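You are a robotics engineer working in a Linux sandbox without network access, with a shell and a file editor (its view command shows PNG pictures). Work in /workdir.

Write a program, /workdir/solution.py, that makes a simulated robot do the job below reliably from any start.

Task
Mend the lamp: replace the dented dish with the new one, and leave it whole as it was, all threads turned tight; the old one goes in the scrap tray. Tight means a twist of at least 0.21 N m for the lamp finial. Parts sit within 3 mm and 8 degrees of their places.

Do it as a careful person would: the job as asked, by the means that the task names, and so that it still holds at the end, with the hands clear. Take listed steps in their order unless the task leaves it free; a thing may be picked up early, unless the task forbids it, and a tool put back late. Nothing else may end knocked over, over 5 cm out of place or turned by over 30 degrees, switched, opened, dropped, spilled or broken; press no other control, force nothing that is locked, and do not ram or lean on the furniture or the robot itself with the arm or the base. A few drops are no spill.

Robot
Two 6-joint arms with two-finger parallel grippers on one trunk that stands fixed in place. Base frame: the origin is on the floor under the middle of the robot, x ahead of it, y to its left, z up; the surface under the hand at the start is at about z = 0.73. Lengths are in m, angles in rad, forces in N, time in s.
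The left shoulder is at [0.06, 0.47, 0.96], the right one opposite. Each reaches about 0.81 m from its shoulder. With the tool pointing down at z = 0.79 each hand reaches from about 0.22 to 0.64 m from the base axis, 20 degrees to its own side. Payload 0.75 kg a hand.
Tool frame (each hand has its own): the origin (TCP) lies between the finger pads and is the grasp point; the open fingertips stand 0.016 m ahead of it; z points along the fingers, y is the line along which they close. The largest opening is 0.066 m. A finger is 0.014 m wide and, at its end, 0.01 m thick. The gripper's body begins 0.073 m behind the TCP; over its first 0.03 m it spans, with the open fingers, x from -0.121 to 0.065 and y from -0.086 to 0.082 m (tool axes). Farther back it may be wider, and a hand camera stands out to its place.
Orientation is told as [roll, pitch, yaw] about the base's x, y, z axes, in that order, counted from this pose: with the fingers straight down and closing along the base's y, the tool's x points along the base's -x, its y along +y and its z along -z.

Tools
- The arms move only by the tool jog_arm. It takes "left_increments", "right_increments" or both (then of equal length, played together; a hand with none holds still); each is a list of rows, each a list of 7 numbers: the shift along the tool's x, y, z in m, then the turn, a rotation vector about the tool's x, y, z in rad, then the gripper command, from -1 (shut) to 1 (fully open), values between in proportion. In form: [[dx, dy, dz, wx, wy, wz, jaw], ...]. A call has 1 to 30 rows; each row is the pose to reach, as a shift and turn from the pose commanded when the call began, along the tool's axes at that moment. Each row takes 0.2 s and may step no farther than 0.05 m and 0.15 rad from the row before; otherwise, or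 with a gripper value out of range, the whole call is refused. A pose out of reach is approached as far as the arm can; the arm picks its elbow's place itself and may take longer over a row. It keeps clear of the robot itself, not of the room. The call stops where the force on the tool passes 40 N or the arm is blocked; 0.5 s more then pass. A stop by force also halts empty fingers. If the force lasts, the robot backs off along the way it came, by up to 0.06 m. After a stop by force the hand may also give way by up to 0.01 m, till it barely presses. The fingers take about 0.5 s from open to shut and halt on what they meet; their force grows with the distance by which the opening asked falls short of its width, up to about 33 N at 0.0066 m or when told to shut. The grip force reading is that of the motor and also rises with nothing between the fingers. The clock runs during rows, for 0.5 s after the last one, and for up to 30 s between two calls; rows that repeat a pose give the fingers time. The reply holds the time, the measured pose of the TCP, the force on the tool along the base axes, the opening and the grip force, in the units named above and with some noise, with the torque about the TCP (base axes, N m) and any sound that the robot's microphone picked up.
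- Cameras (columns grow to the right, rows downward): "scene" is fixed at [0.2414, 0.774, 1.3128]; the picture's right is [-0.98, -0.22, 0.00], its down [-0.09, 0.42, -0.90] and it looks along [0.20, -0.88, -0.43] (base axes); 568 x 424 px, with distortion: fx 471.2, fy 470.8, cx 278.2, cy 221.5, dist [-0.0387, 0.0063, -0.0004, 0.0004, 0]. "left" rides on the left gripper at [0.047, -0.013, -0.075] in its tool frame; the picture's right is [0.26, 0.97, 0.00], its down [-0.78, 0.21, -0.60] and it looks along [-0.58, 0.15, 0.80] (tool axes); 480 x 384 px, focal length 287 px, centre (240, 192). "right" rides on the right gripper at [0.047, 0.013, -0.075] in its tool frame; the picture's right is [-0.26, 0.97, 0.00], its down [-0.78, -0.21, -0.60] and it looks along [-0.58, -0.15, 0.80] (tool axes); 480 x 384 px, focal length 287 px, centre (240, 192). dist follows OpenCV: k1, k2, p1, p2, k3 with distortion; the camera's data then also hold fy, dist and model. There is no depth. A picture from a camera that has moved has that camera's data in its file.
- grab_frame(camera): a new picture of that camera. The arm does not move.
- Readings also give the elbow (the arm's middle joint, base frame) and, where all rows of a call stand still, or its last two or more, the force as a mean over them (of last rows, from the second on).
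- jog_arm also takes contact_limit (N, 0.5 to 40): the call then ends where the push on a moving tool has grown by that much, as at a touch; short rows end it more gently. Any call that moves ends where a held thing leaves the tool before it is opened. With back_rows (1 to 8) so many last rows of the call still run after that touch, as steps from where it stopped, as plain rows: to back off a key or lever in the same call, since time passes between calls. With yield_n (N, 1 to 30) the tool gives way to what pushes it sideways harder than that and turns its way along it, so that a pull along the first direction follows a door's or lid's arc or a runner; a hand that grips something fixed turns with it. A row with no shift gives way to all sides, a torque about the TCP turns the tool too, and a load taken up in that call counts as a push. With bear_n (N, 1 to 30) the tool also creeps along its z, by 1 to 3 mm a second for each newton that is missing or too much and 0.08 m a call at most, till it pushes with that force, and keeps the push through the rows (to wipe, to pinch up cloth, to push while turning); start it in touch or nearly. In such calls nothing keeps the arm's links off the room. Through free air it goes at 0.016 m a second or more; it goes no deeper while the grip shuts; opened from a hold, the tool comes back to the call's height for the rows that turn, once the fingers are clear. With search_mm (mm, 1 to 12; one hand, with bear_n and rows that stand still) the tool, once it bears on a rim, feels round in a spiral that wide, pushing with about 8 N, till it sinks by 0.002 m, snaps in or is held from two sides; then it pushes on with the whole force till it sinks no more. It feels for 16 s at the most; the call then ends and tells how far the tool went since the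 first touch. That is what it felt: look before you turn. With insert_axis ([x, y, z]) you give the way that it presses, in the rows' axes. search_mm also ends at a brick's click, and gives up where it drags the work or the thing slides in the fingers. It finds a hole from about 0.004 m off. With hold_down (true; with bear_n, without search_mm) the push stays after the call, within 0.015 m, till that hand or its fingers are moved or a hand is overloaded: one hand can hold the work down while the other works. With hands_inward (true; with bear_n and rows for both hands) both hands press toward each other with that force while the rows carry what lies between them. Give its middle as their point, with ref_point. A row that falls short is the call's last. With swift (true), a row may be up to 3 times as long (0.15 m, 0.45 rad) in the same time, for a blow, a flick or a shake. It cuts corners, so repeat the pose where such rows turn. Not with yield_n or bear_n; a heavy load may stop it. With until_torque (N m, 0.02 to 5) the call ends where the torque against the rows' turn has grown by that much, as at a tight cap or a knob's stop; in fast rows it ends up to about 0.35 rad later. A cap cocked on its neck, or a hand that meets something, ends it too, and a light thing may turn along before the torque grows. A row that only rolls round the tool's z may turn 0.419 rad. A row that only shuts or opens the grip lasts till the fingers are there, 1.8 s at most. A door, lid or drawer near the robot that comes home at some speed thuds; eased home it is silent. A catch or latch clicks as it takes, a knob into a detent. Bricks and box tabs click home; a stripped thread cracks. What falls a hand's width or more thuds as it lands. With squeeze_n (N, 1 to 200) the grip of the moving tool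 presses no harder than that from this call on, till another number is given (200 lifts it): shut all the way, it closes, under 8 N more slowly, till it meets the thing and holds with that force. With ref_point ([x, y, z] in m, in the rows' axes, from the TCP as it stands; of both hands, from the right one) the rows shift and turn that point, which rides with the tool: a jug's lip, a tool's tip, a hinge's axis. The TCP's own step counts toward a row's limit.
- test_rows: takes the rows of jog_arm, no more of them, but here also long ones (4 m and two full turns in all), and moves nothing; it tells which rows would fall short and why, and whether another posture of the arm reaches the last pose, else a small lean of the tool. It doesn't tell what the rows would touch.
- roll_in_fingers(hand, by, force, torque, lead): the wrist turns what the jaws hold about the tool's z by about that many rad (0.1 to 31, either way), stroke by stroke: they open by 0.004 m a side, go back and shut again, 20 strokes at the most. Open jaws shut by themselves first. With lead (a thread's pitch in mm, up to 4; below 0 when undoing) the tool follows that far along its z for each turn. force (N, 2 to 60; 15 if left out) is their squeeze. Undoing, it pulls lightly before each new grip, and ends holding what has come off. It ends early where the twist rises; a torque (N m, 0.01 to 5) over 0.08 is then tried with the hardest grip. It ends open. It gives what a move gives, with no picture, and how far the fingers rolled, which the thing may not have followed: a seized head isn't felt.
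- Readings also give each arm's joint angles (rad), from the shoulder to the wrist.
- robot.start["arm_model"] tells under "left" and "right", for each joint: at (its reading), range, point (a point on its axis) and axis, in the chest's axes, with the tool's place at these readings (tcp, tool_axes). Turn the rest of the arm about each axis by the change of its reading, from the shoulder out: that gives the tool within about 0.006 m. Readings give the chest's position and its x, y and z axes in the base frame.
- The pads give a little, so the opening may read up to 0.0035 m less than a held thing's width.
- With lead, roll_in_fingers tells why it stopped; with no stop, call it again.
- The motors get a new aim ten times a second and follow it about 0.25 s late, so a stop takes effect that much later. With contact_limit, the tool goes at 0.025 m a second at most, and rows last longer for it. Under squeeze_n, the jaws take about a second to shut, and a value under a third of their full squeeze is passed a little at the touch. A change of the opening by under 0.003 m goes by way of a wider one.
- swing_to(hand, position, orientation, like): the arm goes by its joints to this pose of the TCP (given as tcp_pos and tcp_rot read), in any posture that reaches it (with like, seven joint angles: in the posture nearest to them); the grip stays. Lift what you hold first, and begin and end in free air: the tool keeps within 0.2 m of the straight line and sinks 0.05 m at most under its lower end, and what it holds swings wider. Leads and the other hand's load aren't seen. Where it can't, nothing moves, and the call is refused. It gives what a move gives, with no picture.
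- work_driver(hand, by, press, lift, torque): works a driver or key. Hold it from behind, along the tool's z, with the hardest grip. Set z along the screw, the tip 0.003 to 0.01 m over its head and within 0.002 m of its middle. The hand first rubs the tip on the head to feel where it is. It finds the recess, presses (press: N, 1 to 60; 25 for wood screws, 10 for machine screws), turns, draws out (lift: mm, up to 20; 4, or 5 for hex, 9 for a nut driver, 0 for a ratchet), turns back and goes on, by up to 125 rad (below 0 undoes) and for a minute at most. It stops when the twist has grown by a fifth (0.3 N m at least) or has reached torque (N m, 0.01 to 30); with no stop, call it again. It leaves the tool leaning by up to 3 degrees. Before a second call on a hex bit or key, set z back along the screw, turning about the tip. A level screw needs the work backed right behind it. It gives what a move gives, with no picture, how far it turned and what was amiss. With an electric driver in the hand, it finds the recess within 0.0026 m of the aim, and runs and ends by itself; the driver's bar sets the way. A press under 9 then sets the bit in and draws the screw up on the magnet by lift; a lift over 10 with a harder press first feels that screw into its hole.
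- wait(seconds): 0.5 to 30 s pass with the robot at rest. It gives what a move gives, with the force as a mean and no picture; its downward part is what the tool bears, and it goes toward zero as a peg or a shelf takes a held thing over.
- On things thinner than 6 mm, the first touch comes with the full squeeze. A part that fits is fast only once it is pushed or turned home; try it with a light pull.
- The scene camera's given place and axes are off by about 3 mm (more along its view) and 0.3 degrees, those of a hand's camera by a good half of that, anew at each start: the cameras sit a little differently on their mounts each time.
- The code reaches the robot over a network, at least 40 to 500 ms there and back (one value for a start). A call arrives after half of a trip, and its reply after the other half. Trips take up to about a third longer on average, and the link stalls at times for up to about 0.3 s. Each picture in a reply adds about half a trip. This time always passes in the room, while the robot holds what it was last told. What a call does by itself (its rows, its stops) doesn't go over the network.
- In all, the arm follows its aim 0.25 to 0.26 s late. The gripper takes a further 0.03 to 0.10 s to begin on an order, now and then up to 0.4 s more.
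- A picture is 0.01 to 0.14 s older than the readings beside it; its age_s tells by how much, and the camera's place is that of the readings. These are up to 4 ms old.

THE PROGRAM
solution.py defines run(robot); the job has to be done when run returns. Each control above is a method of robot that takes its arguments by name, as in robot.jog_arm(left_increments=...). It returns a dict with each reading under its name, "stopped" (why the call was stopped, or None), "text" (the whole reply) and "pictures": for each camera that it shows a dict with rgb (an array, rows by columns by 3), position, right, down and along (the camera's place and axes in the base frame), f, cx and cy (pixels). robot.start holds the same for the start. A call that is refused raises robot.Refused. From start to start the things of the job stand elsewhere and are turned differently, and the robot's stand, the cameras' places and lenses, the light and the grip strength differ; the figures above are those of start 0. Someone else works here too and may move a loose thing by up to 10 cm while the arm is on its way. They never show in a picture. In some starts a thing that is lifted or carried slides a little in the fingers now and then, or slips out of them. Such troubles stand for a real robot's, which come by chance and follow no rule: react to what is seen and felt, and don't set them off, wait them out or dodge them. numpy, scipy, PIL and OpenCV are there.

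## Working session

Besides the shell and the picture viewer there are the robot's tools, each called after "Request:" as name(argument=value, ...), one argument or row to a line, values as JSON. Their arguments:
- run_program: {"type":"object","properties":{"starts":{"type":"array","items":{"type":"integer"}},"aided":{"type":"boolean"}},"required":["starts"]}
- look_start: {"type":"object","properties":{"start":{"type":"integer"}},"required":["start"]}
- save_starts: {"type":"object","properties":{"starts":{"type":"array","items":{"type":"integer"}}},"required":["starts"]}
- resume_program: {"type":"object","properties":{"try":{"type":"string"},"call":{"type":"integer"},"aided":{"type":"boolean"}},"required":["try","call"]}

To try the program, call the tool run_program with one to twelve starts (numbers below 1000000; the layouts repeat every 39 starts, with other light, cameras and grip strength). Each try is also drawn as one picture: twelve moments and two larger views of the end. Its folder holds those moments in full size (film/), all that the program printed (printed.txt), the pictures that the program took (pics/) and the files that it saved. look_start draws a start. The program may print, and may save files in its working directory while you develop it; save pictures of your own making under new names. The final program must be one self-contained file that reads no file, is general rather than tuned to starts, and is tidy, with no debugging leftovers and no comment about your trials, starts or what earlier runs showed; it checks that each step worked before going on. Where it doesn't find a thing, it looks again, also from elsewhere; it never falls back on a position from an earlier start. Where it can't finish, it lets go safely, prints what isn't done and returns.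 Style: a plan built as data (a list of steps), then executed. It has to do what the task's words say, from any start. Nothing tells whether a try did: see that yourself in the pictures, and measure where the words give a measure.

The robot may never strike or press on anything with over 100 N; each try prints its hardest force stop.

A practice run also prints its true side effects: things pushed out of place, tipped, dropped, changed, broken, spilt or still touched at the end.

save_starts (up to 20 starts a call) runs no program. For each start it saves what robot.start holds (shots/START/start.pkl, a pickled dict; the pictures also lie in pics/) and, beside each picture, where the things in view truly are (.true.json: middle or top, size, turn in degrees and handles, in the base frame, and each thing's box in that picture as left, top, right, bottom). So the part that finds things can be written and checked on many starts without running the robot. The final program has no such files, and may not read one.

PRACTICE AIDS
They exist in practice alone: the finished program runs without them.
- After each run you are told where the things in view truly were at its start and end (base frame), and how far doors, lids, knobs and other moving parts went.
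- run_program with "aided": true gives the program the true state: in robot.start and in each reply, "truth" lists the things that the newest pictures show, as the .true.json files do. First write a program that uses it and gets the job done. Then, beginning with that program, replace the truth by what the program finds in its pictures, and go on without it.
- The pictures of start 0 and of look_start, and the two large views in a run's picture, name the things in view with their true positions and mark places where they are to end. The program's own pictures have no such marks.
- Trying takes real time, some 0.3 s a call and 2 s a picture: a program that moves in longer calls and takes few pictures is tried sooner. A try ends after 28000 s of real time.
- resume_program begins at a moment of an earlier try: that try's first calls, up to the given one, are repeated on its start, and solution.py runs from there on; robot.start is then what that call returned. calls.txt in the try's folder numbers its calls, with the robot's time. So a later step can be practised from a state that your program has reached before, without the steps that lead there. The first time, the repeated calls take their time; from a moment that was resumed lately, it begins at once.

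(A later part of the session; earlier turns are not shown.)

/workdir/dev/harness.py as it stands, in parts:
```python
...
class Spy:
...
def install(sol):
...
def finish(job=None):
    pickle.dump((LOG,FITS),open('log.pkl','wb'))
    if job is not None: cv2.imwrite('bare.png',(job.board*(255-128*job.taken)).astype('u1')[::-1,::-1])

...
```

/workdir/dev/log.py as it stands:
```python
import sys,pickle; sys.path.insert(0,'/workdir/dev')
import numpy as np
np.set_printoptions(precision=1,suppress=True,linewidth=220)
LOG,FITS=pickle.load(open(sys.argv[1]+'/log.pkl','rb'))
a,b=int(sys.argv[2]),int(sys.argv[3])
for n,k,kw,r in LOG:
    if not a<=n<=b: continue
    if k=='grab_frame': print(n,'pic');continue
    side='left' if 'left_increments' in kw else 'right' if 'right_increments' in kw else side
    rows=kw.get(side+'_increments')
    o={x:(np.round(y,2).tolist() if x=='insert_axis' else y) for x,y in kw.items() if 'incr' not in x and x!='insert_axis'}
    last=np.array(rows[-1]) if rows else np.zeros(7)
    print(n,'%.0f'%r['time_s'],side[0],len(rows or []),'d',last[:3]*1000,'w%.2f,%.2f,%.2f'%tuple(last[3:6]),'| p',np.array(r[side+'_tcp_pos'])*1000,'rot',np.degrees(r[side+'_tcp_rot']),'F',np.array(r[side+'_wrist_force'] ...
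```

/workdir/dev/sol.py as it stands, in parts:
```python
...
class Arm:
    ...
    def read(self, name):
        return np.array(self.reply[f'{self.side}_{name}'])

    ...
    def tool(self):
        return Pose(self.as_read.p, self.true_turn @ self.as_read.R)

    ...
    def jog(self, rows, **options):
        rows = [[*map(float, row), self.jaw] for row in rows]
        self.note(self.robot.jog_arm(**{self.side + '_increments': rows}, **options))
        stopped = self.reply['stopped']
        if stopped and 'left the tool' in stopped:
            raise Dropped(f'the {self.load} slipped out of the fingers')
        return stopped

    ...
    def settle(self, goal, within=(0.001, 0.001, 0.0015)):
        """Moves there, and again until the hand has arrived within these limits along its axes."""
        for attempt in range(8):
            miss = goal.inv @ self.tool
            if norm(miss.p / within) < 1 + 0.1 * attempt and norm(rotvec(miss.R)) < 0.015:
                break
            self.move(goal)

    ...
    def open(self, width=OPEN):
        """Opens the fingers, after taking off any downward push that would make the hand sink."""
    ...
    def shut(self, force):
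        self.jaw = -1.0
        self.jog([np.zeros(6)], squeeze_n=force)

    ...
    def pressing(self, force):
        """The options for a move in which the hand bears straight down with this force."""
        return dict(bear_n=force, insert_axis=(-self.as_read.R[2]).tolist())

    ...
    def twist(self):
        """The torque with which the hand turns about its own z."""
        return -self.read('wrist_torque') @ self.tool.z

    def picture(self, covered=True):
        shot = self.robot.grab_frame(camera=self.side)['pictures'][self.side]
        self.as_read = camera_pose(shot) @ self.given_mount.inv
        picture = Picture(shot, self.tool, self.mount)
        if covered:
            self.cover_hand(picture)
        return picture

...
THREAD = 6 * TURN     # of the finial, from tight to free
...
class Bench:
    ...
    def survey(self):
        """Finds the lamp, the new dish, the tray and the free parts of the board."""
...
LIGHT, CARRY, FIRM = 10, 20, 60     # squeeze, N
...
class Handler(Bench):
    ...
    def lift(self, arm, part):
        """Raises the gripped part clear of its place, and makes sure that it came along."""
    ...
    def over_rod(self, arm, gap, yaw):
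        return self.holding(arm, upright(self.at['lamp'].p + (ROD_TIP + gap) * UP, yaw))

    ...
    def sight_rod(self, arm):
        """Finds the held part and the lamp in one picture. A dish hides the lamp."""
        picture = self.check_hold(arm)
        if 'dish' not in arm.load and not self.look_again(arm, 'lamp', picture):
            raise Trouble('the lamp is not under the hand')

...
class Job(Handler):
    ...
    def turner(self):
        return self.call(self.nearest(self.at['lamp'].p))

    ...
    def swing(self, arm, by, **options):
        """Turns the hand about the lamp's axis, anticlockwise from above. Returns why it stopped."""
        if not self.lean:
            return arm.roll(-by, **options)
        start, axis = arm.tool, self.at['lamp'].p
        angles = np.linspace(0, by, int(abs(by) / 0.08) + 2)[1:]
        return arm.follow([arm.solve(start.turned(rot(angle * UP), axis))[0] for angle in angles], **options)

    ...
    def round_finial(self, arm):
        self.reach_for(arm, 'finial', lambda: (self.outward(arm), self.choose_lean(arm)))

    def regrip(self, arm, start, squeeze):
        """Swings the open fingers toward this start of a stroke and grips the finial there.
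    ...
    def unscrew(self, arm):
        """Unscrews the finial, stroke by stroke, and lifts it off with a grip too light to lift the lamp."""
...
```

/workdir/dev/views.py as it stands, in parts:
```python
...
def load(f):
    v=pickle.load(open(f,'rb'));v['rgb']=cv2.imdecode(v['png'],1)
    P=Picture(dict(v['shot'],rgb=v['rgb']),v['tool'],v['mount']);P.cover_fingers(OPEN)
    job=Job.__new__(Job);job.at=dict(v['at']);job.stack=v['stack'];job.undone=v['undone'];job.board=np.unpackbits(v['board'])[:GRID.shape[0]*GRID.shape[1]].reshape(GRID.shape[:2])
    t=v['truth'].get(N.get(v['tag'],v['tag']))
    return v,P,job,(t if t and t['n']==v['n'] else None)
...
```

```bash
cd /workdir; cat dev/tr.py; cat > dev/tr2.py <<'E'
import sys,pickle,numpy as np
LOG,FITS=pickle.load(open(sys.argv[1]+'/log.pkl','rb'));a,b=int(sys.argv[2]),int(sys.argv[3])
names=sys.argv[4:] or ['lamp foot','lamp finial']
for n,k,kw,r in LOG:
    if a<=n<=b:
        ts=[t for t in r.get('truth',[]) if t['name'] in names and 'centre' in t]
        if ts: print(n,k[:4],'|'.join('%s %s yaw %s tilt %s '%(t['name'],t['centre'],t.get('yaw'),t.get('tilt')) for t in ts))
E
python dev/tr2.py runs/034_start132 76 175; python dev/tr2.py runs/034_start130 85 140
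```

```text
import sys,pickle,numpy as np
LOG,FITS=pickle.load(open(sys.argv[1]+'/log.pkl','rb'))
a,b=(int(x) for x in sys.argv[2:4]) if len(sys.argv)>3 else (0,9999)
short={'lamp foot':'foot','dish':'dish','dented dish':'dent','short stem':'stem','lotus collar':'col','lamp finial':'fin','scrap tray':'tray'}
last=None
for n,k,kw,r in LOG:
    if k=='grab_frame' and a<=n<=b:
        T={t['name']:t for t in r.get('truth',[]) if 'centre' in t}
        print(n,' | '.join('%s %d,%d,%d %d'%(s,*np.round(1000*np.array(T[x]['centre'])),T[x]['yaw']) for x,s in short.items() if x in T))
76 jog_ lamp foot [0.342, -0.047, 0.847] yaw -67.0 tilt 0 |lamp finial [0.342, -0.047, 0.971] yaw 132.0 tilt 0 
77 jog_ lamp foot [0.342, -0.047, 0.847] yaw -67.0 tilt 0 |lamp finial [0.342, -0.047, 0.971] yaw 132.0 tilt 0 
78 jog_ lamp foot [0.342, -0.047, 0.847] yaw -67.0 tilt 0 |lamp finial [0.342, -0.047, 0.972] yaw 87.0 tilt 0 
79 jog_ lamp foot [0.342, -0.047, 0.847] yaw -67.0 tilt 0 |lamp finial [0.341, -0.047, 0.972] yaw 87.0 tilt 0 
80 jog_ lamp foot [0.342, -0.047, 0.847] yaw -67.0 tilt 0 |lamp finial [0.342, -0.047, 0.972] yaw 87.0 tilt 0 
81 jog_ lamp foot [0.342, -0.047, 0.847] yaw -67.0 tilt 0 |lamp finial [0.342, -0.047, 0.972] yaw 87.0 tilt 0 
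82 grab lamp foot [0.342, -0.047, 0.847] yaw -67.0 tilt 0 |lamp finial [0.342, -0.047, 0.972] yaw 87.0 tilt 0 
83 jog_ lamp foot [0.342, -0.047, 0.847] yaw -67.0 tilt 0 |lamp finial [0.342, -0.047, 0.972] yaw 87.0 tilt 0 
84 jog_ lamp foot [0.342, -0.047, 0.847] yaw -67.0 tilt 0 |lamp finial [0.342, -0.047, 0.972] yaw 87.0 tilt 0 
85 jog_ lamp foot [0.342, -0.047, 0.847] yaw -67.0 tilt 0 |lamp finial [0.342, -0.047, 0.973] yaw 41.0 tilt 0 
86 jog_ lamp foot [0.342, -0.047, 0.847] yaw -67.0 tilt 0 |lamp finial [0.341, -0.048, 0.992] yaw 42.0 tilt 0 
87 grab lamp foot [0.342, -0.047, 0.847] yaw -67.0 tilt 0 |lamp finial [0.341, -0.048, 0.992] yaw 42.0 tilt 0 
88 jog_ lamp foot [0.342, -0.047, 0.847] yaw -67.0 tilt 0 |lamp finial [0.342, -0.047, 0.992] yaw 42.0 tilt 0 
89 jog_ lamp foot [0.342, -0.047, 0.847] yaw -67.0 tilt 0 |lamp finial [0.342, -0.047, 0.973] yaw 37.0 tilt 0 
90 jog_ lamp foot [0.342, -0.047, 0.847] yaw -67.0 tilt 0 |lamp finial [0.342, -0.047, 0.973] yaw 37.0 tilt 0 
91 jog_ lamp foot [0.342, -0.047, 0.847] yaw -67.0 tilt 0 |lamp finial [0.342, -0.047, 0.973] yaw 37.0 tilt 0 
92 jog_ lamp foot [0.342, -0.047, 0.847] yaw -67.0 tilt 0 |lamp finial [0.342, -0.047, 0.973] yaw 37.0 tilt 0 
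93 jog_ lamp foot [0.342, -0.047, 0.847] yaw -67.0 tilt 0 |lamp finial [0.342, -0.047, 0.973] yaw 37.0 tilt 0 
94 jog_ lamp foot [0.342, -0.047, 0.847] yaw -67.0 tilt 0 |lamp finial [0.342, -0.047, 0.973] yaw 37.0 tilt 0 
95 jog_ lamp foot [0.342, -0.047, 0.847] yaw -67.0 tilt 0 |lamp finial [0.342, -0.047, 0.973] yaw 37.0 tilt 0 
96 jog_ lamp foot [0.342, -0.047, 0.847] yaw -67.0 tilt 0 |lamp finial [0.342, -0.047, 0.973] yaw 37.0 tilt 0 
97 grab lamp foot [0.342, -0.047, 0.847] yaw -67.0 tilt 0 |lamp finial [0.342, -0.047, 0.973] yaw 37.0 tilt 0 
98 jog_ lamp foot [0.342, -0.047, 0.847] yaw -67.0 tilt 0 |lamp finial [0.342, -0.047, 0.973] yaw 37.0 tilt 0 
99 grab lamp foot [0.342, -0.047, 0.847] yaw -67.0 tilt 0 |lamp finial [0.342, -0.047, 0.973] yaw 37.0 tilt 0 
100 jog_ lamp foot [0.342, -0.047, 0.847] yaw -67.0 tilt 0 |lamp finial [0.342, -0.047, 0.973] yaw 37.0 tilt 0 
101 grab lamp foot [0.342, -0.047, 0.847] yaw -67.0 tilt 0 |lamp finial [0.342, -0.047, 0.973] yaw 37.0 tilt 0 
102 jog_ lamp foot [0.342, -0.047, 0.847] yaw -67.0 tilt 0 |lamp finial [0.342, -0.047, 0.973] yaw 37.0 tilt 0 
103 jog_ lamp foot [0.342, -0.047, 0.847] yaw -67.0 tilt 0 |lamp finial [0.342, -0.047, 0.973] yaw 37.0 tilt 0 
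104 jog_ lamp foot [0.342, -0.047, 0.847] yaw -67.0 tilt 0 |lamp finial [0.342, -0.047, 0.973] yaw 37.0 tilt 0 
105 grab lamp foot [0.342, -0.047, 0.847] yaw -67.0 tilt 0 |lamp finial [0.342, -0.047, 0.973] yaw 37.0 tilt 0 
106 jog_ lamp foot [0.342, -0.047, 0.847] yaw -67.0 tilt 0 |lamp finial [0.342, -0.047, 0.973] yaw 37.0 tilt 0 
107 jog_ lamp foot [0.354, -0.045, 0.847] yaw -35.0 tilt 0 |lamp finial [0.354, -0.045, 0.973] yaw 70.0 tilt 0 
108 jog_ lamp foot [0.355, -0.043, 0.848] yaw -35.0 tilt 1 |lamp finial [0.356, -0.04, 0.974] yaw 70.0 tilt 1 
109 grab lamp foot [0.355, -0.043, 0.848] yaw -35.0 tilt 1 |lamp finial [0.357, -0.04, 0.974] yaw 70.0 tilt 2 
110 jog_ lamp foot [0.355, -0.044, 0.847] yaw -35.0 tilt 1 |lamp finial [0.356, -0.042, 0.974] yaw 68.0 tilt 1 
111 jog_ lamp foot [0.355, -0.044, 0.847] yaw -35.0 tilt 1 |lamp finial [0.356, -0.042, 0.974] yaw 68.0 tilt 1 
112 jog_ lamp foot [0.355, -0.044, 0.847] yaw -35.0 tilt 1 |lamp finial [0.356, -0.042, 0.974] yaw 68.0 tilt 1 
113 jog_ lamp foot [0.354, -0.045, 0.847] yaw -35.0 tilt 0 |lamp finial [0.354, -0.045, 0.973] yaw 70.0 tilt 0 
114 jog_ lamp foot [0.354, -0.045, 0.847] yaw -35.0 tilt 0 |lamp finial [0.354, -0.045, 0.973] yaw 70.0 tilt 0 
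115 jog_ lamp foot [0.354, -0.045, 0.847] yaw -35.0 tilt 0 |lamp finial [0.354, -0.045, 0.973] yaw 70.0 tilt 0 
116 jog_ lamp foot [0.354, -0.045, 0.847] yaw -35.0 tilt 0 |lamp finial [0.354, -0.045, 0.973] yaw 70.0 tilt 0 
117 jog_ lamp foot [0.354, -0.045, 0.847] yaw -35.0 tilt 0 |lamp finial [0.354, -0.045, 0.973] yaw 70.0 tilt 0 
118 grab lamp foot [0.354, -0.045, 0.847] yaw -35.0 tilt 0 |lamp finial [0.354, -0.045, 0.973] yaw 70.0 tilt 0 
119 jog_ lamp foot [0.354, -0.045, 0.847] yaw -35.0 tilt 0 |lamp finial [0.354, -0.045, 0.973] yaw 70.0 tilt 0 
120 grab lamp foot [0.354, -0.045, 0.847] yaw -35.0 tilt 0 |lamp finial [0.354, -0.045, 0.973] yaw 70.0 tilt 0 
121 jog_ lamp foot [0.354, -0.045, 0.847] yaw -35.0 tilt 0 |lamp finial [0.354, -0.045, 0.973] yaw 70.0 tilt 0 
122 grab lamp foot [0.354, -0.045, 0.847] yaw -35.0 tilt 0 |lamp finial [0.354, -0.045, 0.973] yaw 70.0 tilt 0 
123 jog_ lamp foot [0.354, -0.045, 0.847] yaw -35.0 tilt 0 |lamp finial [0.354, -0.045, 0.973] yaw 70.0 tilt 0 
124 jog_ lamp foot [0.354, -0.045, 0.847] yaw -35.0 tilt 0 |lamp finial [0.354, -0.045, 0.973] yaw 70.0 tilt 0 
125 grab lamp foot [0.354, -0.045, 0.847] yaw -35.0 tilt 0 |lamp finial [0.354, -0.045, 0.973] yaw 70.0 tilt 0 
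126 jog_ lamp foot [0.354, -0.045, 0.847] yaw -35.0 tilt 0 |lamp finial [0.354, -0.045, 0.973] yaw 70.0 tilt 0 
127 jog_ lamp foot [0.354, -0.045, 0.847] yaw -35.0 tilt 0 |lamp finial [0.354, -0.045, 0.973] yaw 70.0 tilt 0 
128 jog_ lamp foot [0.354, -0.045, 0.847] yaw -35.0 tilt 0 |lamp finial [0.354, -0.045, 0.973] yaw 70.0 tilt 0 
129 jog_ lamp foot [0.354, -0.045, 0.847] yaw -35.0 tilt 0 |lamp finial [0.354, -0.045, 0.973] yaw 70.0 tilt 0 
130 jog_ lamp foot [0.354, -0.045, 0.847] yaw -35.0 tilt 0 |lamp finial [0.354, -0.045, 0.973] yaw 70.0 tilt 0 
131 jog_ lamp foot [0.354, -0.045, 0.847] yaw -35.0 tilt 0 |lamp finial [0.354, -0.045, 0.973] yaw 70.0 tilt 0 
132 jog_ lamp foot [0.354, -0.045, 0.847] yaw -35.0 tilt 0 |lamp finial [0.354, -0.045, 0.973] yaw 70.0 tilt 0 
133 jog_ lamp foot [0.366, -0.044, 0.849] yaw -8.0 tilt 2 |lamp finial [0.369, -0.04, 0.975] yaw 96.0 tilt 2 
134 jog_ lamp foot [0.367, -0.043, 0.85] yaw -9.0 tilt 3 |lamp finial [0.372, -0.039, 0.975] yaw 94.0 tilt 3 
135 jog_ lamp foot [0.367, -0.044, 0.849] yaw -9.0 tilt 3 |lamp finial [0.371, -0.04, 0.975] yaw 91.0 tilt 3 
136 jog_ lamp foot [0.364, -0.047, 0.847] yaw -9.0 tilt 0 |lamp finial [0.364, -0.047, 0.973] yaw 97.0 tilt 0 
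137 jog_ lamp foot [0.364, -0.047, 0.847] yaw -9.0 tilt 0 |lamp finial [0.364, -0.047, 0.973] yaw 97.0 tilt 0 
138 jog_ lamp foot [0.364, -0.047, 0.847] yaw -9.0 tilt 0 |lamp finial [0.364, -0.047, 0.973] yaw 97.0 tilt 0 
139 jog_ lamp foot [0.364, -0.047, 0.847] yaw -9.0 tilt 0 |lamp finial [0.364, -0.047, 0.973] yaw 97.0 tilt 0 
140 jog_ lamp foot [0.364, -0.047, 0.847] yaw -9.0 tilt 0 |lamp finial [0.364, -0.047, 0.973] yaw 97.0 tilt 0 
141 grab lamp foot [0.364, -0.047, 0.847] yaw -9.0 tilt 0 |lamp finial [0.364, -0.047, 0.973] yaw 97.0 tilt 0 
142 jog_ lamp foot [0.364, -0.047, 0.847] yaw -9.0 tilt 0 |lamp finial [0.364, -0.047, 0.973] yaw 97.0 tilt 0 
143 grab lamp foot [0.364, -0.047, 0.847] yaw -9.0 tilt 0 |lamp finial [0.364, -0.047, 0.973] yaw 97.0 tilt 0 
144 jog_ lamp foot [0.364, -0.047, 0.847] yaw -9.0 tilt 0 |lamp finial [0.364, -0.047, 0.973] yaw 97.0 tilt 0 
145 grab lamp foot [0.364, -0.047, 0.847] yaw -9.0 tilt 0 |lamp finial [0.364, -0.047, 0.973] yaw 97.0 tilt 0 
146 jog_ lamp foot [0.364, -0.047, 0.847] yaw -9.0 tilt 0 |lamp finial [0.364, -0.047, 0.973] yaw 97.0 tilt 0 
147 jog_ lamp foot [0.364, -0.047, 0.847] yaw -9.0 tilt 0 |lamp finial [0.364, -0.047, 0.973] yaw 97.0 tilt 0 
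148 jog_ lamp foot [0.364, -0.047, 0.847] yaw -9.0 tilt 0 |lamp finial [0.364, -0.047, 0.973] yaw 97.0 tilt 0 
149 jog_ lamp foot [0.364, -0.047, 0.847] yaw -9.0 tilt 0 |lamp finial [0.364, -0.047, 0.973] yaw 97.0 tilt 0 
150 jog_ lamp foot [0.364, -0.047, 0.847] yaw -9.0 tilt 0 |lamp finial [0.364, -0.047, 0.973] yaw 97.0 tilt 0 
151 grab lamp foot [0.364, -0.047, 0.847] yaw -9.0 tilt 0 |lamp finial [0.364, -0.047, 0.973] yaw 97.0 tilt 0 
152 jog_ lamp foot [0.364, -0.047, 0.847] yaw -9.0 tilt 0 |lamp finial [0.364, -0.047, 0.973] yaw 97.0 tilt 0 
153 jog_ lamp foot [0.364, -0.047, 0.847] yaw -9.0 tilt 0 |lamp finial [0.364, -0.047, 0.976] yaw 52.0 tilt 0 
154 jog_ lamp foot [0.364, -0.047, 0.847] yaw -9.0 tilt 0 |lamp finial [0.364, -0.047, 0.996] yaw 52.0 tilt 0 
155 grab lamp foot [0.364, -0.047, 0.847] yaw -9.0 tilt 0 |lamp finial [0.364, -0.047, 0.996] yaw 52.0 tilt 0 
156 jog_ lamp foot [0.364, -0.047, 0.847] yaw -9.0 tilt 0 |lamp finial [0.365, -0.047, 0.996] yaw 52.0 tilt 1 
157 jog_ lamp foot [0.364, -0.047, 0.847] yaw -9.0 tilt 0 |lamp finial [0.476, -0.155, 0.892] yaw -76.0 tilt 1 
158 jog_ lamp foot [0.364, -0.047, 0.847] yaw -9.0 tilt 0 |lamp finial [0.487, -0.197, 0.852] yaw -113.0 tilt 1 
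159 grab lamp foot [0.364, -0.047, 0.847] yaw -9.0 tilt 0 |lamp finial [0.487, -0.197, 0.852] yaw -113.0 tilt 1 
160 jog_ lamp foot [0.364, -0.047, 0.847] yaw -9.0 tilt 0 |lamp finial [0.49, -0.199, 0.786] yaw -113.0 tilt 1 
161 jog_ lamp foot [0.364, -0.047, 0.847] yaw -9.0 tilt 0 |lamp finial [0.492, -0.197, 0.777] yaw -113.0 tilt 2 
162 jog_ lamp foot [0.364, -0.047, 0.847] yaw -9.0 tilt 0 |lamp finial [0.492, -0.197, 0.771] yaw -113.0 tilt 1 
163 jog_ lamp foot [0.364, -0.047, 0.847] yaw -9.0 tilt 0 |lamp finial [0.493, -0.197, 0.771] yaw -113.0 tilt 1 
164 jog_ lamp foot [0.364, -0.047, 0.847] yaw -9.0 tilt 0 |lamp finial [0.493, -0.197, 0.771] yaw -113.0 tilt 0 
165 jog_ lamp foot [0.364, -0.047, 0.847] yaw -9.0 tilt 0 |lamp finial [0.493, -0.197, 0.771] yaw -113.0 tilt 0 
166 grab lamp foot [0.364, -0.047, 0.847] yaw -9.0 tilt 0 |lamp finial [0.493, -0.197, 0.771] yaw -113.0 tilt 0 
167 jog_ lamp foot [0.364, -0.047, 0.847] yaw -9.0 tilt 0 |lamp finial [0.493, -0.197, 0.771] yaw -113.0 tilt 0 
168 grab lamp foot [0.364, -0.047, 0.847] yaw -9.0 tilt 0 |lamp finial [0.493, -0.197, 0.771] yaw -113.0 tilt 0 
169 jog_ lamp foot [0.364, -0.047, 0.847] yaw -9.0 tilt 0 |lamp finial [0.493, -0.197, 0.771] yaw -113.0 tilt 0 
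170 grab lamp foot [0.364, -0.047, 0.847] yaw -9.0 tilt 0 |lamp finial [0.493, -0.197, 0.771] yaw -113.0 tilt 0 
171 jog_ lamp foot [0.364, -0.047, 0.847] yaw -9.0 tilt 0 |lamp finial [0.493, -0.197, 0.771] yaw -113.0 tilt 0 
172 jog_ lamp foot [0.364, -0.047, 0.847] yaw -9.0 tilt 0 |lamp finial [0.493, -0.197, 0.771] yaw -113.0 tilt 0 
173 jog_ lamp foot [0.364, -0.047, 0.847] yaw -9.0 tilt 0 |lamp finial [0.493, -0.197, 0.771] yaw -113.0 tilt 0 
174 jog_ lamp foot [0.364, -0.047, 0.847] yaw -9.0 tilt 0 |lamp finial [0.493, -0.197, 0.771] yaw -113.0 tilt 0 
175 jog_ lamp foot [0.364, -0.047, 0.847] yaw -9.0 tilt 0 |lamp finial [0.493, -0.197, 0.771] yaw -113.0 tilt 0 
85 jog_ lamp foot [0.407, -0.053, 0.847] yaw -139.0 tilt 0 |lamp finial [0.407, -0.053, 0.971] yaw 50.0 tilt 0 
86 jog_ lamp foot [0.408, -0.053, 0.847] yaw -139.0 tilt 0 |lamp finial [0.408, -0.053, 0.972] yaw 4.0 tilt 0 
87 jog_ lamp foot [0.408, -0.053, 0.847] yaw -139.0 tilt 0 |lamp finial [0.408, -0.053, 0.972] yaw 4.0 tilt 0 
88 jog_ lamp foot [0.408, -0.053, 0.847] yaw -139.0 tilt 0 |lamp finial [0.408, -0.053, 0.972] yaw 4.0 tilt 0 
89 grab lamp foot [0.408, -0.053, 0.847] yaw -139.0 tilt 0 |lamp finial [0.408, -0.053, 0.972] yaw 4.0 tilt 0 
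90 jog_ lamp foot [0.408, -0.053, 0.847] yaw -139.0 tilt 0 |lamp finial [0.408, -0.053, 0.972] yaw 4.0 tilt 0 
91 jog_ lamp foot [0.408, -0.053, 0.847] yaw -139.0 tilt 0 |lamp finial [0.407, -0.054, 0.974] yaw -41.0 tilt 0 
92 jog_ lamp foot [0.408, -0.053, 0.847] yaw -139.0 tilt 0 |lamp finial [0.407, -0.053, 0.991] yaw -41.0 tilt 0 
93 grab lamp foot [0.408, -0.053, 0.847] yaw -139.0 tilt 0 |lamp finial [0.407, -0.053, 0.991] yaw -41.0 tilt 0 
94 jog_ lamp foot [0.408, -0.053, 0.847] yaw -139.0 tilt 0 |lamp finial [0.407, -0.053, 0.99] yaw -41.0 tilt 0 
95 jog_ lamp foot [0.408, -0.053, 0.847] yaw -139.0 tilt 0 |lamp finial [0.408, -0.053, 0.973] yaw -41.0 tilt 0 
96 jog_ lamp foot [0.408, -0.053, 0.847] yaw -139.0 tilt 0 |lamp finial [0.408, -0.053, 0.973] yaw -41.0 tilt 0 
97 jog_ lamp foot [0.408, -0.053, 0.847] yaw -139.0 tilt 0 |lamp finial [0.408, -0.053, 0.973] yaw -41.0 tilt 0 
98 jog_ lamp foot [0.408, -0.053, 0.847] yaw -139.0 tilt 0 |lamp finial [0.408, -0.053, 0.973] yaw -41.0 tilt 0 
99 jog_ lamp foot [0.408, -0.053, 0.847] yaw -139.0 tilt 0 |lamp finial [0.408, -0.053, 0.973] yaw -41.0 tilt 0 
100 jog_ lamp foot [0.408, -0.053, 0.847] yaw -139.0 tilt 0 |lamp finial [0.408, -0.053, 0.973] yaw -41.0 tilt 0 
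101 jog_ lamp foot [0.408, -0.053, 0.847] yaw -139.0 tilt 0 |lamp finial [0.408, -0.053, 0.973] yaw -41.0 tilt 0 
102 jog_ lamp foot [0.408, -0.053, 0.847] yaw -139.0 tilt 0 |lamp finial [0.408, -0.053, 0.973] yaw -41.0 tilt 0 
103 jog_ lamp foot [0.408, -0.053, 0.847] yaw -139.0 tilt 0 |lamp finial [0.408, -0.053, 0.973] yaw -41.0 tilt 0 
104 grab lamp foot [0.408, -0.053, 0.847] yaw -139.0 tilt 0 |lamp finial [0.408, -0.053, 0.973] yaw -41.0 tilt 0 
105 jog_ lamp foot [0.408, -0.053, 0.847] yaw -139.0 tilt 0 |lamp finial [0.408, -0.053, 0.973] yaw -41.0 tilt 0 
106 grab lamp foot [0.408, -0.053, 0.847] yaw -139.0 tilt 0 |lamp finial [0.408, -0.053, 0.973] yaw -41.0 tilt 0 
107 jog_ lamp foot [0.408, -0.053, 0.847] yaw -139.0 tilt 0 |lamp finial [0.408, -0.053, 0.973] yaw -41.0 tilt 0 
108 grab lamp foot [0.408, -0.053, 0.847] yaw -139.0 tilt 0 |lamp finial [0.408, -0.053, 0.973] yaw -41.0 tilt 0 
109 jog_ lamp foot [0.408, -0.053, 0.847] yaw -139.0 tilt 0 |lamp finial [0.408, -0.053, 0.973] yaw -41.0 tilt 0 
110 jog_ lamp foot [0.408, -0.053, 0.847] yaw -139.0 tilt 0 |lamp finial [0.408, -0.053, 0.973] yaw -41.0 tilt 0 
111 jog_ lamp foot [0.408, -0.053, 0.847] yaw -139.0 tilt 0 |lamp finial [0.408, -0.053, 0.973] yaw -41.0 tilt 0 
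112 jog_ lamp foot [0.408, -0.053, 0.847] yaw -139.0 tilt 0 |lamp finial [0.408, -0.053, 0.973] yaw -41.0 tilt 0 
113 grab lamp foot [0.408, -0.053, 0.847] yaw -139.0 tilt 0 |lamp finial [0.408, -0.053, 0.973] yaw -41.0 tilt 0 
114 jog_ lamp foot [0.408, -0.053, 0.847] yaw -139.0 tilt 0 |lamp finial [0.408, -0.053, 0.973] yaw -41.0 tilt 0 
115 jog_ lamp foot [0.408, -0.053, 0.847] yaw -139.0 tilt 0 |lamp finial [0.408, -0.053, 0.973] yaw -41.0 tilt 0 
116 jog_ lamp foot [0.408, -0.053, 0.847] yaw -139.0 tilt 0 |lamp finial [0.408, -0.053, 0.973] yaw -41.0 tilt 0 
117 jog_ lamp foot [0.427, -0.051, 0.848] yaw -97.0 tilt 2 |lamp finial [0.43, -0.048, 0.974] yaw -4.0 tilt 2 
118 jog_ lamp foot [0.429, -0.049, 0.849] yaw -97.0 tilt 3 |lamp finial [0.433, -0.045, 0.975] yaw -8.0 tilt 3 
119 jog_ lamp foot [0.429, -0.049, 0.849] yaw -97.0 tilt 3 |lamp finial [0.433, -0.045, 0.975] yaw -8.0 tilt 3 
120 jog_ lamp foot [0.429, -0.049, 0.849] yaw -97.0 tilt 3 |lamp finial [0.433, -0.045, 0.975] yaw -8.0 tilt 3 
121 jog_ lamp foot [0.426, -0.053, 0.847] yaw -97.0 tilt 0 |lamp finial [0.426, -0.053, 0.973] yaw 2.0 tilt 0 
122 jog_ lamp foot [0.426, -0.053, 0.847] yaw -97.0 tilt 0 |lamp finial [0.426, -0.053, 0.973] yaw 2.0 tilt 0 
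123 jog_ lamp foot [0.426, -0.053, 0.847] yaw -97.0 tilt 0 |lamp finial [0.426, -0.053, 0.973] yaw 2.0 tilt 0 
124 jog_ lamp foot [0.426, -0.053, 0.847] yaw -97.0 tilt 0 |lamp finial [0.426, -0.053, 0.973] yaw 2.0 tilt 0 
125 grab lamp foot [0.426, -0.053, 0.847] yaw -97.0 tilt 0 |lamp finial [0.426, -0.053, 0.973] yaw 2.0 tilt 0 
126 jog_ lamp foot [0.426, -0.053, 0.847] yaw -97.0 tilt 0 |lamp finial [0.426, -0.053, 0.973] yaw 2.0 tilt 0 
127 grab lamp foot [0.426, -0.053, 0.847] yaw -97.0 tilt 0 |lamp finial [0.426, -0.053, 0.973] yaw 2.0 tilt 0 
128 jog_ lamp foot [0.426, -0.053, 0.847] yaw -97.0 tilt 0 |lamp finial [0.426, -0.053, 0.973] yaw 2.0 tilt 0 
129 grab lamp foot [0.426, -0.053, 0.847] yaw -97.0 tilt 0 |lamp finial [0.426, -0.053, 0.973] yaw 2.0 tilt 0 
130 jog_ lamp foot [0.426, -0.053, 0.847] yaw -97.0 tilt 0 |lamp finial [0.426, -0.053, 0.973] yaw 2.0 tilt 0 
131 jog_ lamp foot [0.426, -0.053, 0.847] yaw -97.0 tilt 0 |lamp finial [0.426, -0.053, 0.973] yaw 2.0 tilt 0 
132 jog_ lamp foot [0.426, -0.053, 0.847] yaw -97.0 tilt 0 |lamp finial [0.426, -0.053, 0.973] yaw 2.0 tilt 0 
133 jog_ lamp foot [0.426, -0.053, 0.847] yaw -97.0 tilt 0 |lamp finial [0.426, -0.053, 0.973] yaw 2.0 tilt 0 
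134 grab lamp foot [0.426, -0.053, 0.847] yaw -97.0 tilt 0 |lamp finial [0.426, -0.053, 0.973] yaw 2.0 tilt 0 
135 jog_ lamp foot [0.426, -0.053, 0.847] yaw -97.0 tilt 0 |lamp finial [0.426, -0.053, 0.973] yaw 2.0 tilt 0 
136 jog_ lamp foot [0.426, -0.053, 0.847] yaw -97.0 tilt 0 |lamp finial [0.426, -0.053, 0.973] yaw 2.0 tilt 0 
137 jog_ lamp foot [0.426, -0.053, 0.847] yaw -97.0 tilt 0 |lamp finial [0.426, -0.053, 0.973] yaw 3.0 tilt 0 
138 jog_ lamp foot [0.426, -0.053, 0.847] yaw -97.0 tilt 0 |lamp finial [0.425, -0.053, 0.987] yaw 2.0 tilt 1 
139 grab lamp foot [0.426, -0.053, 0.847] yaw -97.0 tilt 0 |lamp finial [0.425, -0.053, 0.987] yaw 2.0 tilt 1 
140 jog_ lamp foot [0.426, -0.053, 0.847] yaw -97.0 tilt 0 |lamp finial [0.425, -0.053, 0.988] yaw 2.0 tilt 1 
```

```bash
cd /workdir; grep -n "PRINT\|MOVED\|INJ\|STOP\|=====" runs/034_start134/dev.txt | head -20 | cut -c1-200; cat dev/turns.py; python dev/turns.py runs/034_start134 | head -60
```

```text
2:  0     0 ===== find the lamp, the new dish and the tray
25: 10    33 ===== unscrew the finial
83:242   633 TRUTH MOVED lamp foot [0.482, 0.079, 0.847] [0.473, 0.086, 0.847]
84:242   633 STOP stopped in row 3 (left hand): the force on the tool passed its limit at 40 N (the readings are from after the 
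85:242   633 PRINT Could not unscrew the finial: the left arm was stopped: stopped in row 3 (left hand): the force on the tool passed its limit at 40 N (the readings are from after the stop); the comm
87:246   641 TRUTH MOVED lamp foot [0.473, 0.087, 0.855] [0.461, 0.097, 0.847]
88:246   641 STOP stopped in row 3 (left hand): the force on the tool passed its limit at 40 N (the readings are from after the 
89:246   641 PRINT Could not unscrew the finial: the left arm was stopped: stopped in row 3 (left hand): the force on the tool passed its limit at 40 N (the readings are from after the stop); the comm
91:250   649 STOP stopped in row 5 (left hand): the held thing left the tool; the commanded pose is now the measured one
92:250   649 PRINT Could not unscrew the finial: the finial slipped out of the fingers
104:262   679 ===== unscrew the finial
119:284   734 ===== take off the collar
133:302   779 ===== take off the short stem
149:327   848 ===== lay the dented dish in the tray
170:352   905 ===== put on the new dish
194:387   991 ===== put on the short stem
214:409  1062 ===== put on the collar
229:426  1112 STOP stopped in row 3 (left hand): it sank and bears again, or is held from two sides; the commanded pose is now th
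235:432  1121 ===== screw on the finial
305:665  1730 STOP stopped in row 19 (left hand): the torque grew by the amount asked; the commanded pose is now the measured one
import sys,pickle,numpy as np
for d in sys.argv[1:]:
    LOG,FITS=pickle.load(open(d+'/log.pkl','rb'))
    out=[];tot=0;last=None;z=None;seq=[]
    for n,k,kw,r in LOG:
        T={t['name']:t for t in r.get('truth',[]) if 'centre' in t}
        if k=='grab_frame' and 'lamp finial' in T and 'lamp foot' in T:
            f,g=T['lamp foot'],T['lamp finial']
            on=np.hypot(*np.subtract(f['centre'],g['centre'])[:2])<.002 and g['centre'][2]<.9745
            seq.append((n,on,(g['yaw']-f['yaw']+180)%360-180,round(1000*g['centre'][2])))
    prev=None;s=''
    for n,on,y,z in seq:
        if on and (prev is None or abs((y-prev+180)%360-180)>4): s+=' %d:%d@%d'%(n,y,z%100)
        if not on and prev is not None: s+=' |'
        prev=y if on else None
    print(d,s[:700] if len(s)<700 else s[:60]+' ... '+s[s.index('|')-50:s.index('|')+90]+' ... '+s[-90:])
runs/034_start134  5:0@67 30:66@67 39:155@67 49:-117@68 63:-29@68 71:62@68 79:152@68 87:-120@68 95:-31@69 104:59@69 113:149@69 122:-123@69 134:-36@70 142:54@70 150:141@70 157:-129@70 164:-38@71 172:50@71 181:140@71 189:-131@71 199:-43@72 208:46@72 221:135@72 228:-135@72 234:-85@73 240:5@73 257:-1@73 | 448:71@73 450:-20@73 464:-110@72 475:159@72 486:68@72 497:-22@72 506:-112@71 516:159@71 523:68@71 533:-23@71 541:-113@70 553:157@70 560:67@70 573:-21@70 580:-112@69 593:159@69 603:69@69 611:-22@69 622:-111@68 632:158@68 640:68@68 647:-23@68 655:-113@67 662:160@67 670:81@67 703:60@67 718:55@67
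```

```bash
cd /workdir; python dev/log.py runs/034_start134 220 284 | cut -c1-230; python dev/tr2.py runs/034_start134 220 284 | uniq -f2
```

```text
220 577 l 20 d [-1.7  3.7  6.2] w0.27,0.02,1.58 | p [483.1  89.4 952.8] rot [ -3.1  -8.7 -87. ] F [-13.7   9.4  -3.9] Tz -0.01 w 65.7  
221 pic
222 582 l 6 d [ -6.5  -3.2 -20.4] w-0.03,-0.01,0.01 | p [482.7  87.  967.1] rot [ -1.7  -9.3 -88.1] F [ 4.5 -3.4  1.1] Tz 0.03 w 65.7  
223 584 l 1 d [0. 0. 0.] w0.00,0.00,0.00 | p [482.1  85.9 968.9] rot [ -1.7  -9.3 -87.9] F [ 4.  -3.7  1.8] Tz -0.02 w 28.1 {'squeeze_n': 20} 
224 589 l 21 d [-0.1  0.3  6.1] w-0.26,0.02,-1.58 | p [480.7  85.  966.9] rot [-0.4 -8.2  3. ] F [-12.7  12.    8. ] Tz -0.07 w 28.1 {'bear_n': 3} 
225 590 l 1 d [-0.6 -0.  -4. ] w0.00,0.00,0.00 | p [480.7  84.9 967. ] rot [-0.1 -7.9  3.2] F [-12.6  12.    2.8] Tz -0.02 w 28.1  
226 592 l 1 d [0. 0. 0.] w0.00,0.00,0.00 | p [480.6  84.9 966.9] rot [-0.1 -7.9  3.2] F [ 6.4 -6.5  3. ] Tz 0.02 w 66.0  
227 597 l 20 d [-1.   2.8  6.2] w0.28,0.02,1.57 | p [483.7  88.8 952.1] rot [ -3.2  -8.9 -87.1] F [-13.8  10.7  -4.9] Tz 0.06 w 66.0  
228 pic
229 601 l 6 d [ -5.6  -3.2 -21.1] w-0.03,-0.01,0.01 | p [482.8  86.5 967.4] rot [ -1.5  -9.  -88. ] F [ 6.4 -6.4  2. ] Tz 0.01 w 66.0  
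230 603 l 1 d [0. 0. 0.] w0.00,0.00,0.00 | p [482.   86.4 964.4] rot [ -1.8  -8.9 -87.9] F [-4.8  2.9 -0.7] Tz 0.02 w 28.2 {'squeeze_n': 20} 
231 606 l 11 d [-0.5 -0.5  6.4] w-0.13,0.02,-0.87 | p [481.1  85.5 963. ] rot [ -0.9  -8.1 -38.1] F [-13.5  11.2   1.7] Tz -0.04 w 28.2 {'bear_n': 3} 
232 608 l 1 d [0. 0. 0.] w0.00,0.00,0.00 | p [481.   85.5 963.1] rot [ -0.9  -8.1 -38.1] F [-1.7  0.8 -1.5] Tz 0.02 w 65.9  
233 611 l 11 d [ 0.1  2.3 -0.2] w0.15,-0.01,0.86 | p [481.9  86.6 956.5] rot [ -2.3  -9.7 -87.4] F [-12.6   9.9  -4.4] Tz 0.02 w 65.9  
234 pic
235 615 l 5 d [ -3.2  -1.2 -16.9] w-0.02,0.00,0.00 | p [481.2  85.9 969.1] rot [ -1.7  -9.4 -87.7] F [ 4.7 -3.8  2.6] Tz -0.02 w 65.9  
236 616 l 5 d [1.1 1.7 0.7] w0.00,0.00,0.00 | p [482.9  86.9 970.1] rot [ -2.   -8.9 -88.2] F [-11.1  10.4  -5.4] Tz 0.06 w 65.9  
237 620 l 1 d [0. 0. 0.] w0.00,0.00,0.00 | p [482.2  86.5 970.3] rot [ -2.1  -8.9 -88. ] F [ 3.7 -2.5  3. ] Tz 0.00 w 28.3 {'squeeze_n': 10} 
238 625 l 21 d [-1.3 -0.4  6.4] w-0.25,0.01,-1.58 | p [480.9  84.1 968.6] rot [-0.1 -6.8  2.6] F [-15.   13.5   0.4] Tz -0.05 w 28.3  
239 628 l 8 d [ -3.2   0.6 -26.8] w0.03,-0.03,-0.00 | p [481.   83.7 971.6] rot [-0.1 -7.   3.2] F [ 7.9 -7.6 -5.9] Tz -0.06 w 28.3  
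240 pic
241 630 l 1 d [0. 0. 0.] w0.00,0.00,0.00 | p [480.9  83.8 971.9] rot [-0.2 -6.9  3.3] F [ 10.1 -10.3  -6.7] Tz 0.01 w 28.4 {'squeeze_n': 20} 
242 633 l 26 d [149.9  95.2  83.6] w0.30,0.05,1.92 | p [471.1  90.4 973.7] rot [ 0.6 -6.1  3.3] F [-11.5  11.4  -5.9] Tz 0.02 w 28.3  stopped in row 3 (left hand): the force on the too
243 636 l 8 d [ -2.7  -0.5 -23.9] w-0.01,0.01,-0.00 | p [471.9  89.9 982. ] rot [ 2.2 -4.1  3.1] F [-12.3  11.4 -17.4] Tz -0.05 w 27.9  
244 636 r 1 d [0. 0. 0.] w0.00,0.00,0.00 | p [ 268.1 -419.9 1119.3] rot [-4.  -5.3  0.2] F [ 0.4 -0.3  0. ] Tz -0.01 w 65.9  
245 638 r 1 d [0. 0. 0.] w0.00,0.00,0.00 | p [ 268.1 -419.9 1119.3] rot [-4.  -5.3  0.2] F [ 0.1  0.7 -0.9] Tz -0.01 w 65.9  
246 641 l 26 d [141.5  86.8 109.8] w0.28,-0.02,1.92 | p [460.4 100.6 976.8] rot [ 3.4 -3.9  3.2] F [-13.9  13.9  -5. ] Tz 0.02 w 27.3  stopped in row 3 (left hand): the force on the too
247 643 l 8 d [ -1.6   0.6 -22. ] w-0.01,0.01,-0.00 | p [463.7 100.6 986.2] rot [ 4.9 -2.5  3.3] F [ -9.6   9.7 -12.9] Tz 0.00 w 24.1  
248 644 r 1 d [0. 0. 0.] w0.00,0.00,0.00 | p [ 268.1 -419.9 1119.3] rot [-4.  -5.3  0.2] F [ 1.   0.2 -0.1] Tz 0.00 w 65.9  
249 645 r 1 d [0. 0. 0.] w0.00,0.00,0.00 | p [ 268.1 -419.9 1119.3] rot [-4.  -5.3  0.2] F [-0.2 -0.6 -0.2] Tz -0.02 w 65.9  
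250 649 l 26 d [131.8  71.3 120.9] w0.29,-0.07,1.93 | p [ 425.2  132.3 1009. ] rot [ 3.4 -4.2  3.6] F [-7.7  8.  -3.6] Tz 0.01 w 0.5  stopped in row 5 (left hand): the held thing left 
251 651 l 1 d [0. 0. 0.] w0.00,0.00,0.00 | p [ 425.1  132.6 1009.1] rot [ 3.6 -4.2  3.6] F [-1.7  2.  -1.3] Tz 0.02 w 26.9  
252 654 l 10 d [  2.1  -1.7 -70.5] w-0.01,0.00,-0.00 | p [ 419.2  125.1 1077.1] rot [ 4.3 -3.6  3.5] F [-1.7  0.9 -0.6] Tz 0.02 w 26.9  
253 655 l 1 d [0. 0. 0.] w0.00,0.00,0.00 | p [ 420.   124.3 1076.9] rot [ 4.1 -3.8  3.5] F [ 5.8 -7.5  6.3] Tz 0.01 w 66.1  
254 656 r 1 d [0. 0. 0.] w0.00,0.00,0.00 | p [ 268.1 -419.9 1119.3] rot [-4.  -5.3  0.2] F [-1.   0.3 -0.7] Tz -0.02 w 65.9  
255 657 r 1 d [0. 0. 0.] w0.00,0.00,0.00 | p [ 268.1 -419.9 1119.3] rot [-4.  -5.3  0.2] F [ 0.1 -0.8  0.4] Tz 0.02 w 65.9  
256 661 l 12 d [-44.7 -34.3  33.3] w0.17,-0.12,0.68 | p [ 467.9   95.  1041.2] rot [ -1.2  -9.4 -35.9] F [-7.8  6.3 -6.4] Tz -0.01 w 66.1  
257 pic
258 pic
259 671 l 13 d [ 195.4  -70.1 -159.5] w-0.02,0.31,-0.63 | p [ 249.1  170.2 1170.3] rot [-0.1  8.6 -0.1] F [ 1.8 -2.2  2.5] Tz 0.01 w 66.1  
260 pic
261 679 l 13 d [-214.6  -63.    88.9] w-0.02,-0.22,0.63 | p [ 449.7  108.4 1048.2] rot [ -0.4  -4.2 -35.9] F [-4.7  4.3 -4.3] Tz -0.02 w 66.1  
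262 pic
263 685 l 6 d [-1.   5.6  5.1] w0.02,-0.01,0.11 | p [ 454.6  111.2 1038.8] rot [ -1.6  -4.5 -41.8] F [-2.5  2.1 -4.6] Tz 0.01 w 66.1  
264 pic
265 689 l 9 d [-2.2  2.2 72. ] w-0.00,-0.01,0.01 | p [462.6 104.5 970.6] rot [ -1.4  -5.7 -42.3] F [ 7.2 -4.7  2.5] Tz -0.01 w 66.1  
266 pic
267 693 l 5 d [3.  0.6 3.5] w0.00,0.01,-0.00 | p [459.5 107.  963.7] rot [ -1.4  -4.7 -42. ] F [-1.4  0.1 -3.4] Tz 0.02 w 66.1  
268 695 l 5 d [-1.5  0.9 -3. ] w0.00,-0.01,0.00 | p [461.  107.2 967. ] rot [ -1.5  -5.1 -41.9] F [ 5.9 -4.8  1.1] Tz -0.02 w 66.1  
269 698 l 11 d [-0.5  1.4  5.2] w0.10,0.01,0.80 | p [461.2 108.1 968.1] rot [ -2.4  -6.9 -87.8] F [-7.1  6.5 -2.3] Tz 0.05 w 66.1  
270 pic
271 701 l 5 d [-2.1  0.2 -4.9] w-0.02,-0.00,-0.00 | p [462.3 107.  969.5] rot [ -1.8  -6.6 -88. ] F [-1.2  0.2 -0.9] Tz -0.04 w 66.1  
272 705 l 1 d [0. 0. 0.] w0.00,0.00,0.00 | p [461.9 106.8 969.7] rot [ -1.8  -6.6 -88. ] F [-5.7  3.8  0.4] Tz 0.03 w 28.3 {'squeeze_n': 10} 
273 710 l 21 d [-1.7 -0.3  5.7] w-0.19,0.02,-1.59 | p [460.9 105.  968.7] rot [ 0.4 -4.3  3.2] F [-11.6  11.3   0.6] Tz -0.01 w 28.3  
274 712 l 7 d [ -1.8   0.9 -26.4] w0.01,-0.01,0.00 | p [462.6 104.4 988.5] rot [ 0.4 -4.7  3.5] F [ 5.3 -5.1  2.6] Tz 0.04 w 28.3  
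275 pic
276 715 l 1 d [0. 0. 0.] w0.00,0.00,0.00 | p [462.8 104.1 986.6] rot [ 0.3 -4.7  3.4] F [ 6.  -5.6  1.2] Tz 0.04 w 28.0 {'squeeze_n': 20} 
277 722 l 17 d [149.1 204.9 131.3] w0.04,0.01,0.39 | p [311.6 299.4 849.1] rot [ -0.8  -4.9 -18.9] F [ 1.3 -0.8 -1.4] Tz 0.00 w 28.0  
278 pic
279 726 l 9 d [ 4.2  2.5 68. ] w-0.00,0.01,0.00 | p [314.6 300.9 780.2] rot [ -0.6  -4.5 -19.4] F [ 2.6 -0.9 -1.1] Tz -0.04 w 28.0  
280 728 l 7 d [0. 0. 0.] w0.00,0.00,0.00 | p [316.5 299.7 775.8] rot [ -0.8  -5.1 -19.4] F [-0.7 -0.3  3.2] Tz -0.02 w 28.0 {'bear_n': 3} 
281 730 l 6 d [0. 0. 0.] w0.00,0.00,0.00 | p [316.4 299.2 769.3] rot [ -0.8  -5.1 -19.3] F [ 0.7 -0.5  2. ] Tz 0.05 w 28.0 {'bear_n': 3} 
282 731 l 1 d [0. 0. 0.] w0.00,0.00,0.00 | p [316.1 299.1 768.7] rot [ -1.   -5.  -19.3] F [-0.3 -0.6  3.5] Tz 0.00 w 66.1  
283 734 l 10 d [  2.6  -1.  -76.8] w-0.00,0.00,-0.00 | p [304.8 303.2 841. ] rot [ -0.7  -4.4 -19.4] F [ 0.6 -1.4 -3. ] Tz -0.01 w 66.1  
284 pic
220 jog_ lamp foot [0.482, 0.08, 0.847] yaw -73.0 tilt 0 |lamp finial [0.482, 0.08, 0.972] yaw 62.0 tilt 0 
224 jog_ lamp foot [0.482, 0.08, 0.847] yaw -73.0 tilt 0 |lamp finial [0.482, 0.08, 0.972] yaw 152.0 tilt 0 
231 jog_ lamp foot [0.482, 0.08, 0.847] yaw -73.0 tilt 0 |lamp finial [0.482, 0.079, 0.973] yaw -158.0 tilt 0 
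232 jog_ lamp foot [0.482, 0.08, 0.847] yaw -73.0 tilt 0 |lamp finial [0.482, 0.08, 0.973] yaw -158.0 tilt 0 
238 jog_ lamp foot [0.482, 0.079, 0.847] yaw -73.0 tilt 0 |lamp finial [0.483, 0.079, 0.973] yaw -68.0 tilt 0 
239 jog_ lamp foot [0.482, 0.079, 0.847] yaw -73.0 tilt 0 |lamp finial [0.483, 0.079, 0.973] yaw -67.0 tilt 0 
240 grab lamp foot [0.482, 0.079, 0.847] yaw -72.0 tilt 0 |lamp finial [0.483, 0.079, 0.973] yaw -67.0 tilt 0 
242 jog_ lamp foot [0.473, 0.086, 0.847] yaw -73.0 tilt 0 |lamp finial [0.473, 0.086, 0.973] yaw -68.0 tilt 0 
243 jog_ lamp foot [0.473, 0.088, 0.854] yaw -73.0 tilt 1 |lamp finial [0.473, 0.085, 0.98] yaw -68.0 tilt 1 
244 jog_ lamp foot [0.473, 0.087, 0.854] yaw -73.0 tilt 1 |lamp finial [0.473, 0.085, 0.981] yaw -68.0 tilt 1 
245 jog_ lamp foot [0.473, 0.087, 0.855] yaw -73.0 tilt 1 |lamp finial [0.473, 0.085, 0.981] yaw -68.0 tilt 1 
246 jog_ lamp foot [0.461, 0.097, 0.847] yaw -74.0 tilt 1 |lamp finial [0.462, 0.097, 0.973] yaw -70.0 tilt 1 
247 jog_ lamp foot [0.463, 0.099, 0.848] yaw -77.0 tilt 1 |lamp finial [0.464, 0.097, 0.974] yaw -74.0 tilt 1 
250 jog_ lamp foot [0.462, 0.101, 0.847] yaw -78.0 tilt 0 |lamp finial [0.462, 0.101, 0.973] yaw -79.0 tilt 0 
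273 jog_ lamp foot [0.462, 0.1, 0.847] yaw -78.0 tilt 0 |lamp finial [0.463, 0.1, 0.973] yaw 12.0 tilt 1 
274 jog_ lamp foot [0.462, 0.1, 0.847] yaw -78.0 tilt 0 |lamp finial [0.465, 0.1, 0.993] yaw 12.0 tilt 0 
276 jog_ lamp foot [0.462, 0.1, 0.847] yaw -78.0 tilt 0 |lamp finial [0.465, 0.1, 0.991] yaw 12.0 tilt 0 
277 jog_ lamp foot [0.462, 0.1, 0.847] yaw -78.0 tilt 0 |lamp finial [0.314, 0.294, 0.853] yaw -11.0 tilt 1 
279 jog_ lamp foot [0.462, 0.1, 0.847] yaw -78.0 tilt 0 |lamp finial [0.316, 0.294, 0.784] yaw -12.0 tilt 1 
280 jog_ lamp foot [0.462, 0.1, 0.847] yaw -78.0 tilt 0 |lamp finial [0.317, 0.293, 0.78] yaw -12.0 tilt 1 
281 jog_ lamp foot [0.462, 0.1, 0.847] yaw -78.0 tilt 0 |lamp finial [0.317, 0.292, 0.773] yaw -12.0 tilt 1 
282 jog_ lamp foot [0.462, 0.1, 0.847] yaw -78.0 tilt 0 |lamp finial [0.317, 0.292, 0.771] yaw -12.0 tilt 0 
```

```bash
cd /workdir; cp -r dev/src dev/src_bak6; cat dev/build.sh; cat > dev/probe_drop.py <<'E'
import sys,os,traceback,pickle,json; sys.path.insert(0,'/workdir/dev')
import numpy as np
import harness as H, sol
from sol import *
def run(robot):
    n=int(os.getcwd().split('start')[-1])
    H.install(sol); robot=H.Spy(robot); job=sol.Job(robot); H.S['job']=job
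    def tr(tag):
        f,g=H.T['lamp foot'],H.T['lamp finial']
        print(H.S['n'],tag,'foot',f['centre'][:2],f['yaw'],'fin z',g['centre'][2],'rel',(g['yaw']-f['yaw']+180)%360-180,'tilt',g['tilt'],'tw %.2f'%arm.twist(),'w %.1f'%(1000*arm.read('width')),'z %.1f'%(1000*arm.tool.p[2]))
    try:
        job.survey(); arm=job.turner(); job.unscrew(arm); tr('off')
        methods='ABCDCBDA'
        for m in methods[n%4:]+methods[:n%4]:
            print('--- method',m)
            if arm.load:
                job.sight_rod(arm)
                arm.settle(job.over_rod(arm,0.008,(arm.tool@arm.load_pose).yaw),(0.0006,0.0006,0.002))
                arm.load=None;arm.open();job.stack.append('finial');job.undone=THREAD
                arm.picture();tr('dropped')
                if abs(H.T['lamp finial']['centre'][2]-.973)>.004: print('missed');break
            def attempt():
                if m=='A':
                    job.regrip(arm,0,LIGHT)
                if m=='B':
                    job.regrip(arm,0,LIGHT); job.swing(arm,-0.7,**arm.pressing(3)); tr('in'); job.swing(arm,1.5); tr('out')
                if m=='C':
                    job.regrip(arm,-0.3,LIGHT); arm.jog([np.r_[0.004*arm.as_read.R[2],0,0,0]]); tr('pulled'); job.swing(arm,0.6); tr('out')
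                if m=='D':
                    job.regrip(arm,-0.3,LIGHT); job.swing(arm,0.6); tr('out')
                z=arm.tool.p[2]
                job.lift(arm,'finial'); tr('lifted %.1f'%(1000*(arm.tool.p[2]-z)))
            try: attempt()
            except Trouble as t: print('trouble',t)
            if H.T['lamp finial']['centre'][2]<.98:
                print('FAILED',m);arm.load=None
                for k in range(2):
                    try: arm.open()
                    except Trouble: pass
                if 'finial' not in job.stack: job.stack.append('finial')
                job.round_finial(arm)
            else: arm.shut(CARRY)
    except Exception: traceback.print_exc(file=sys.stdout)
    H.finish(job)
E
cp dev/probe_drop.py solution.py
```

```text
#!/bin/bash
cd /workdir/dev; cat src/*.py > sol.py
```

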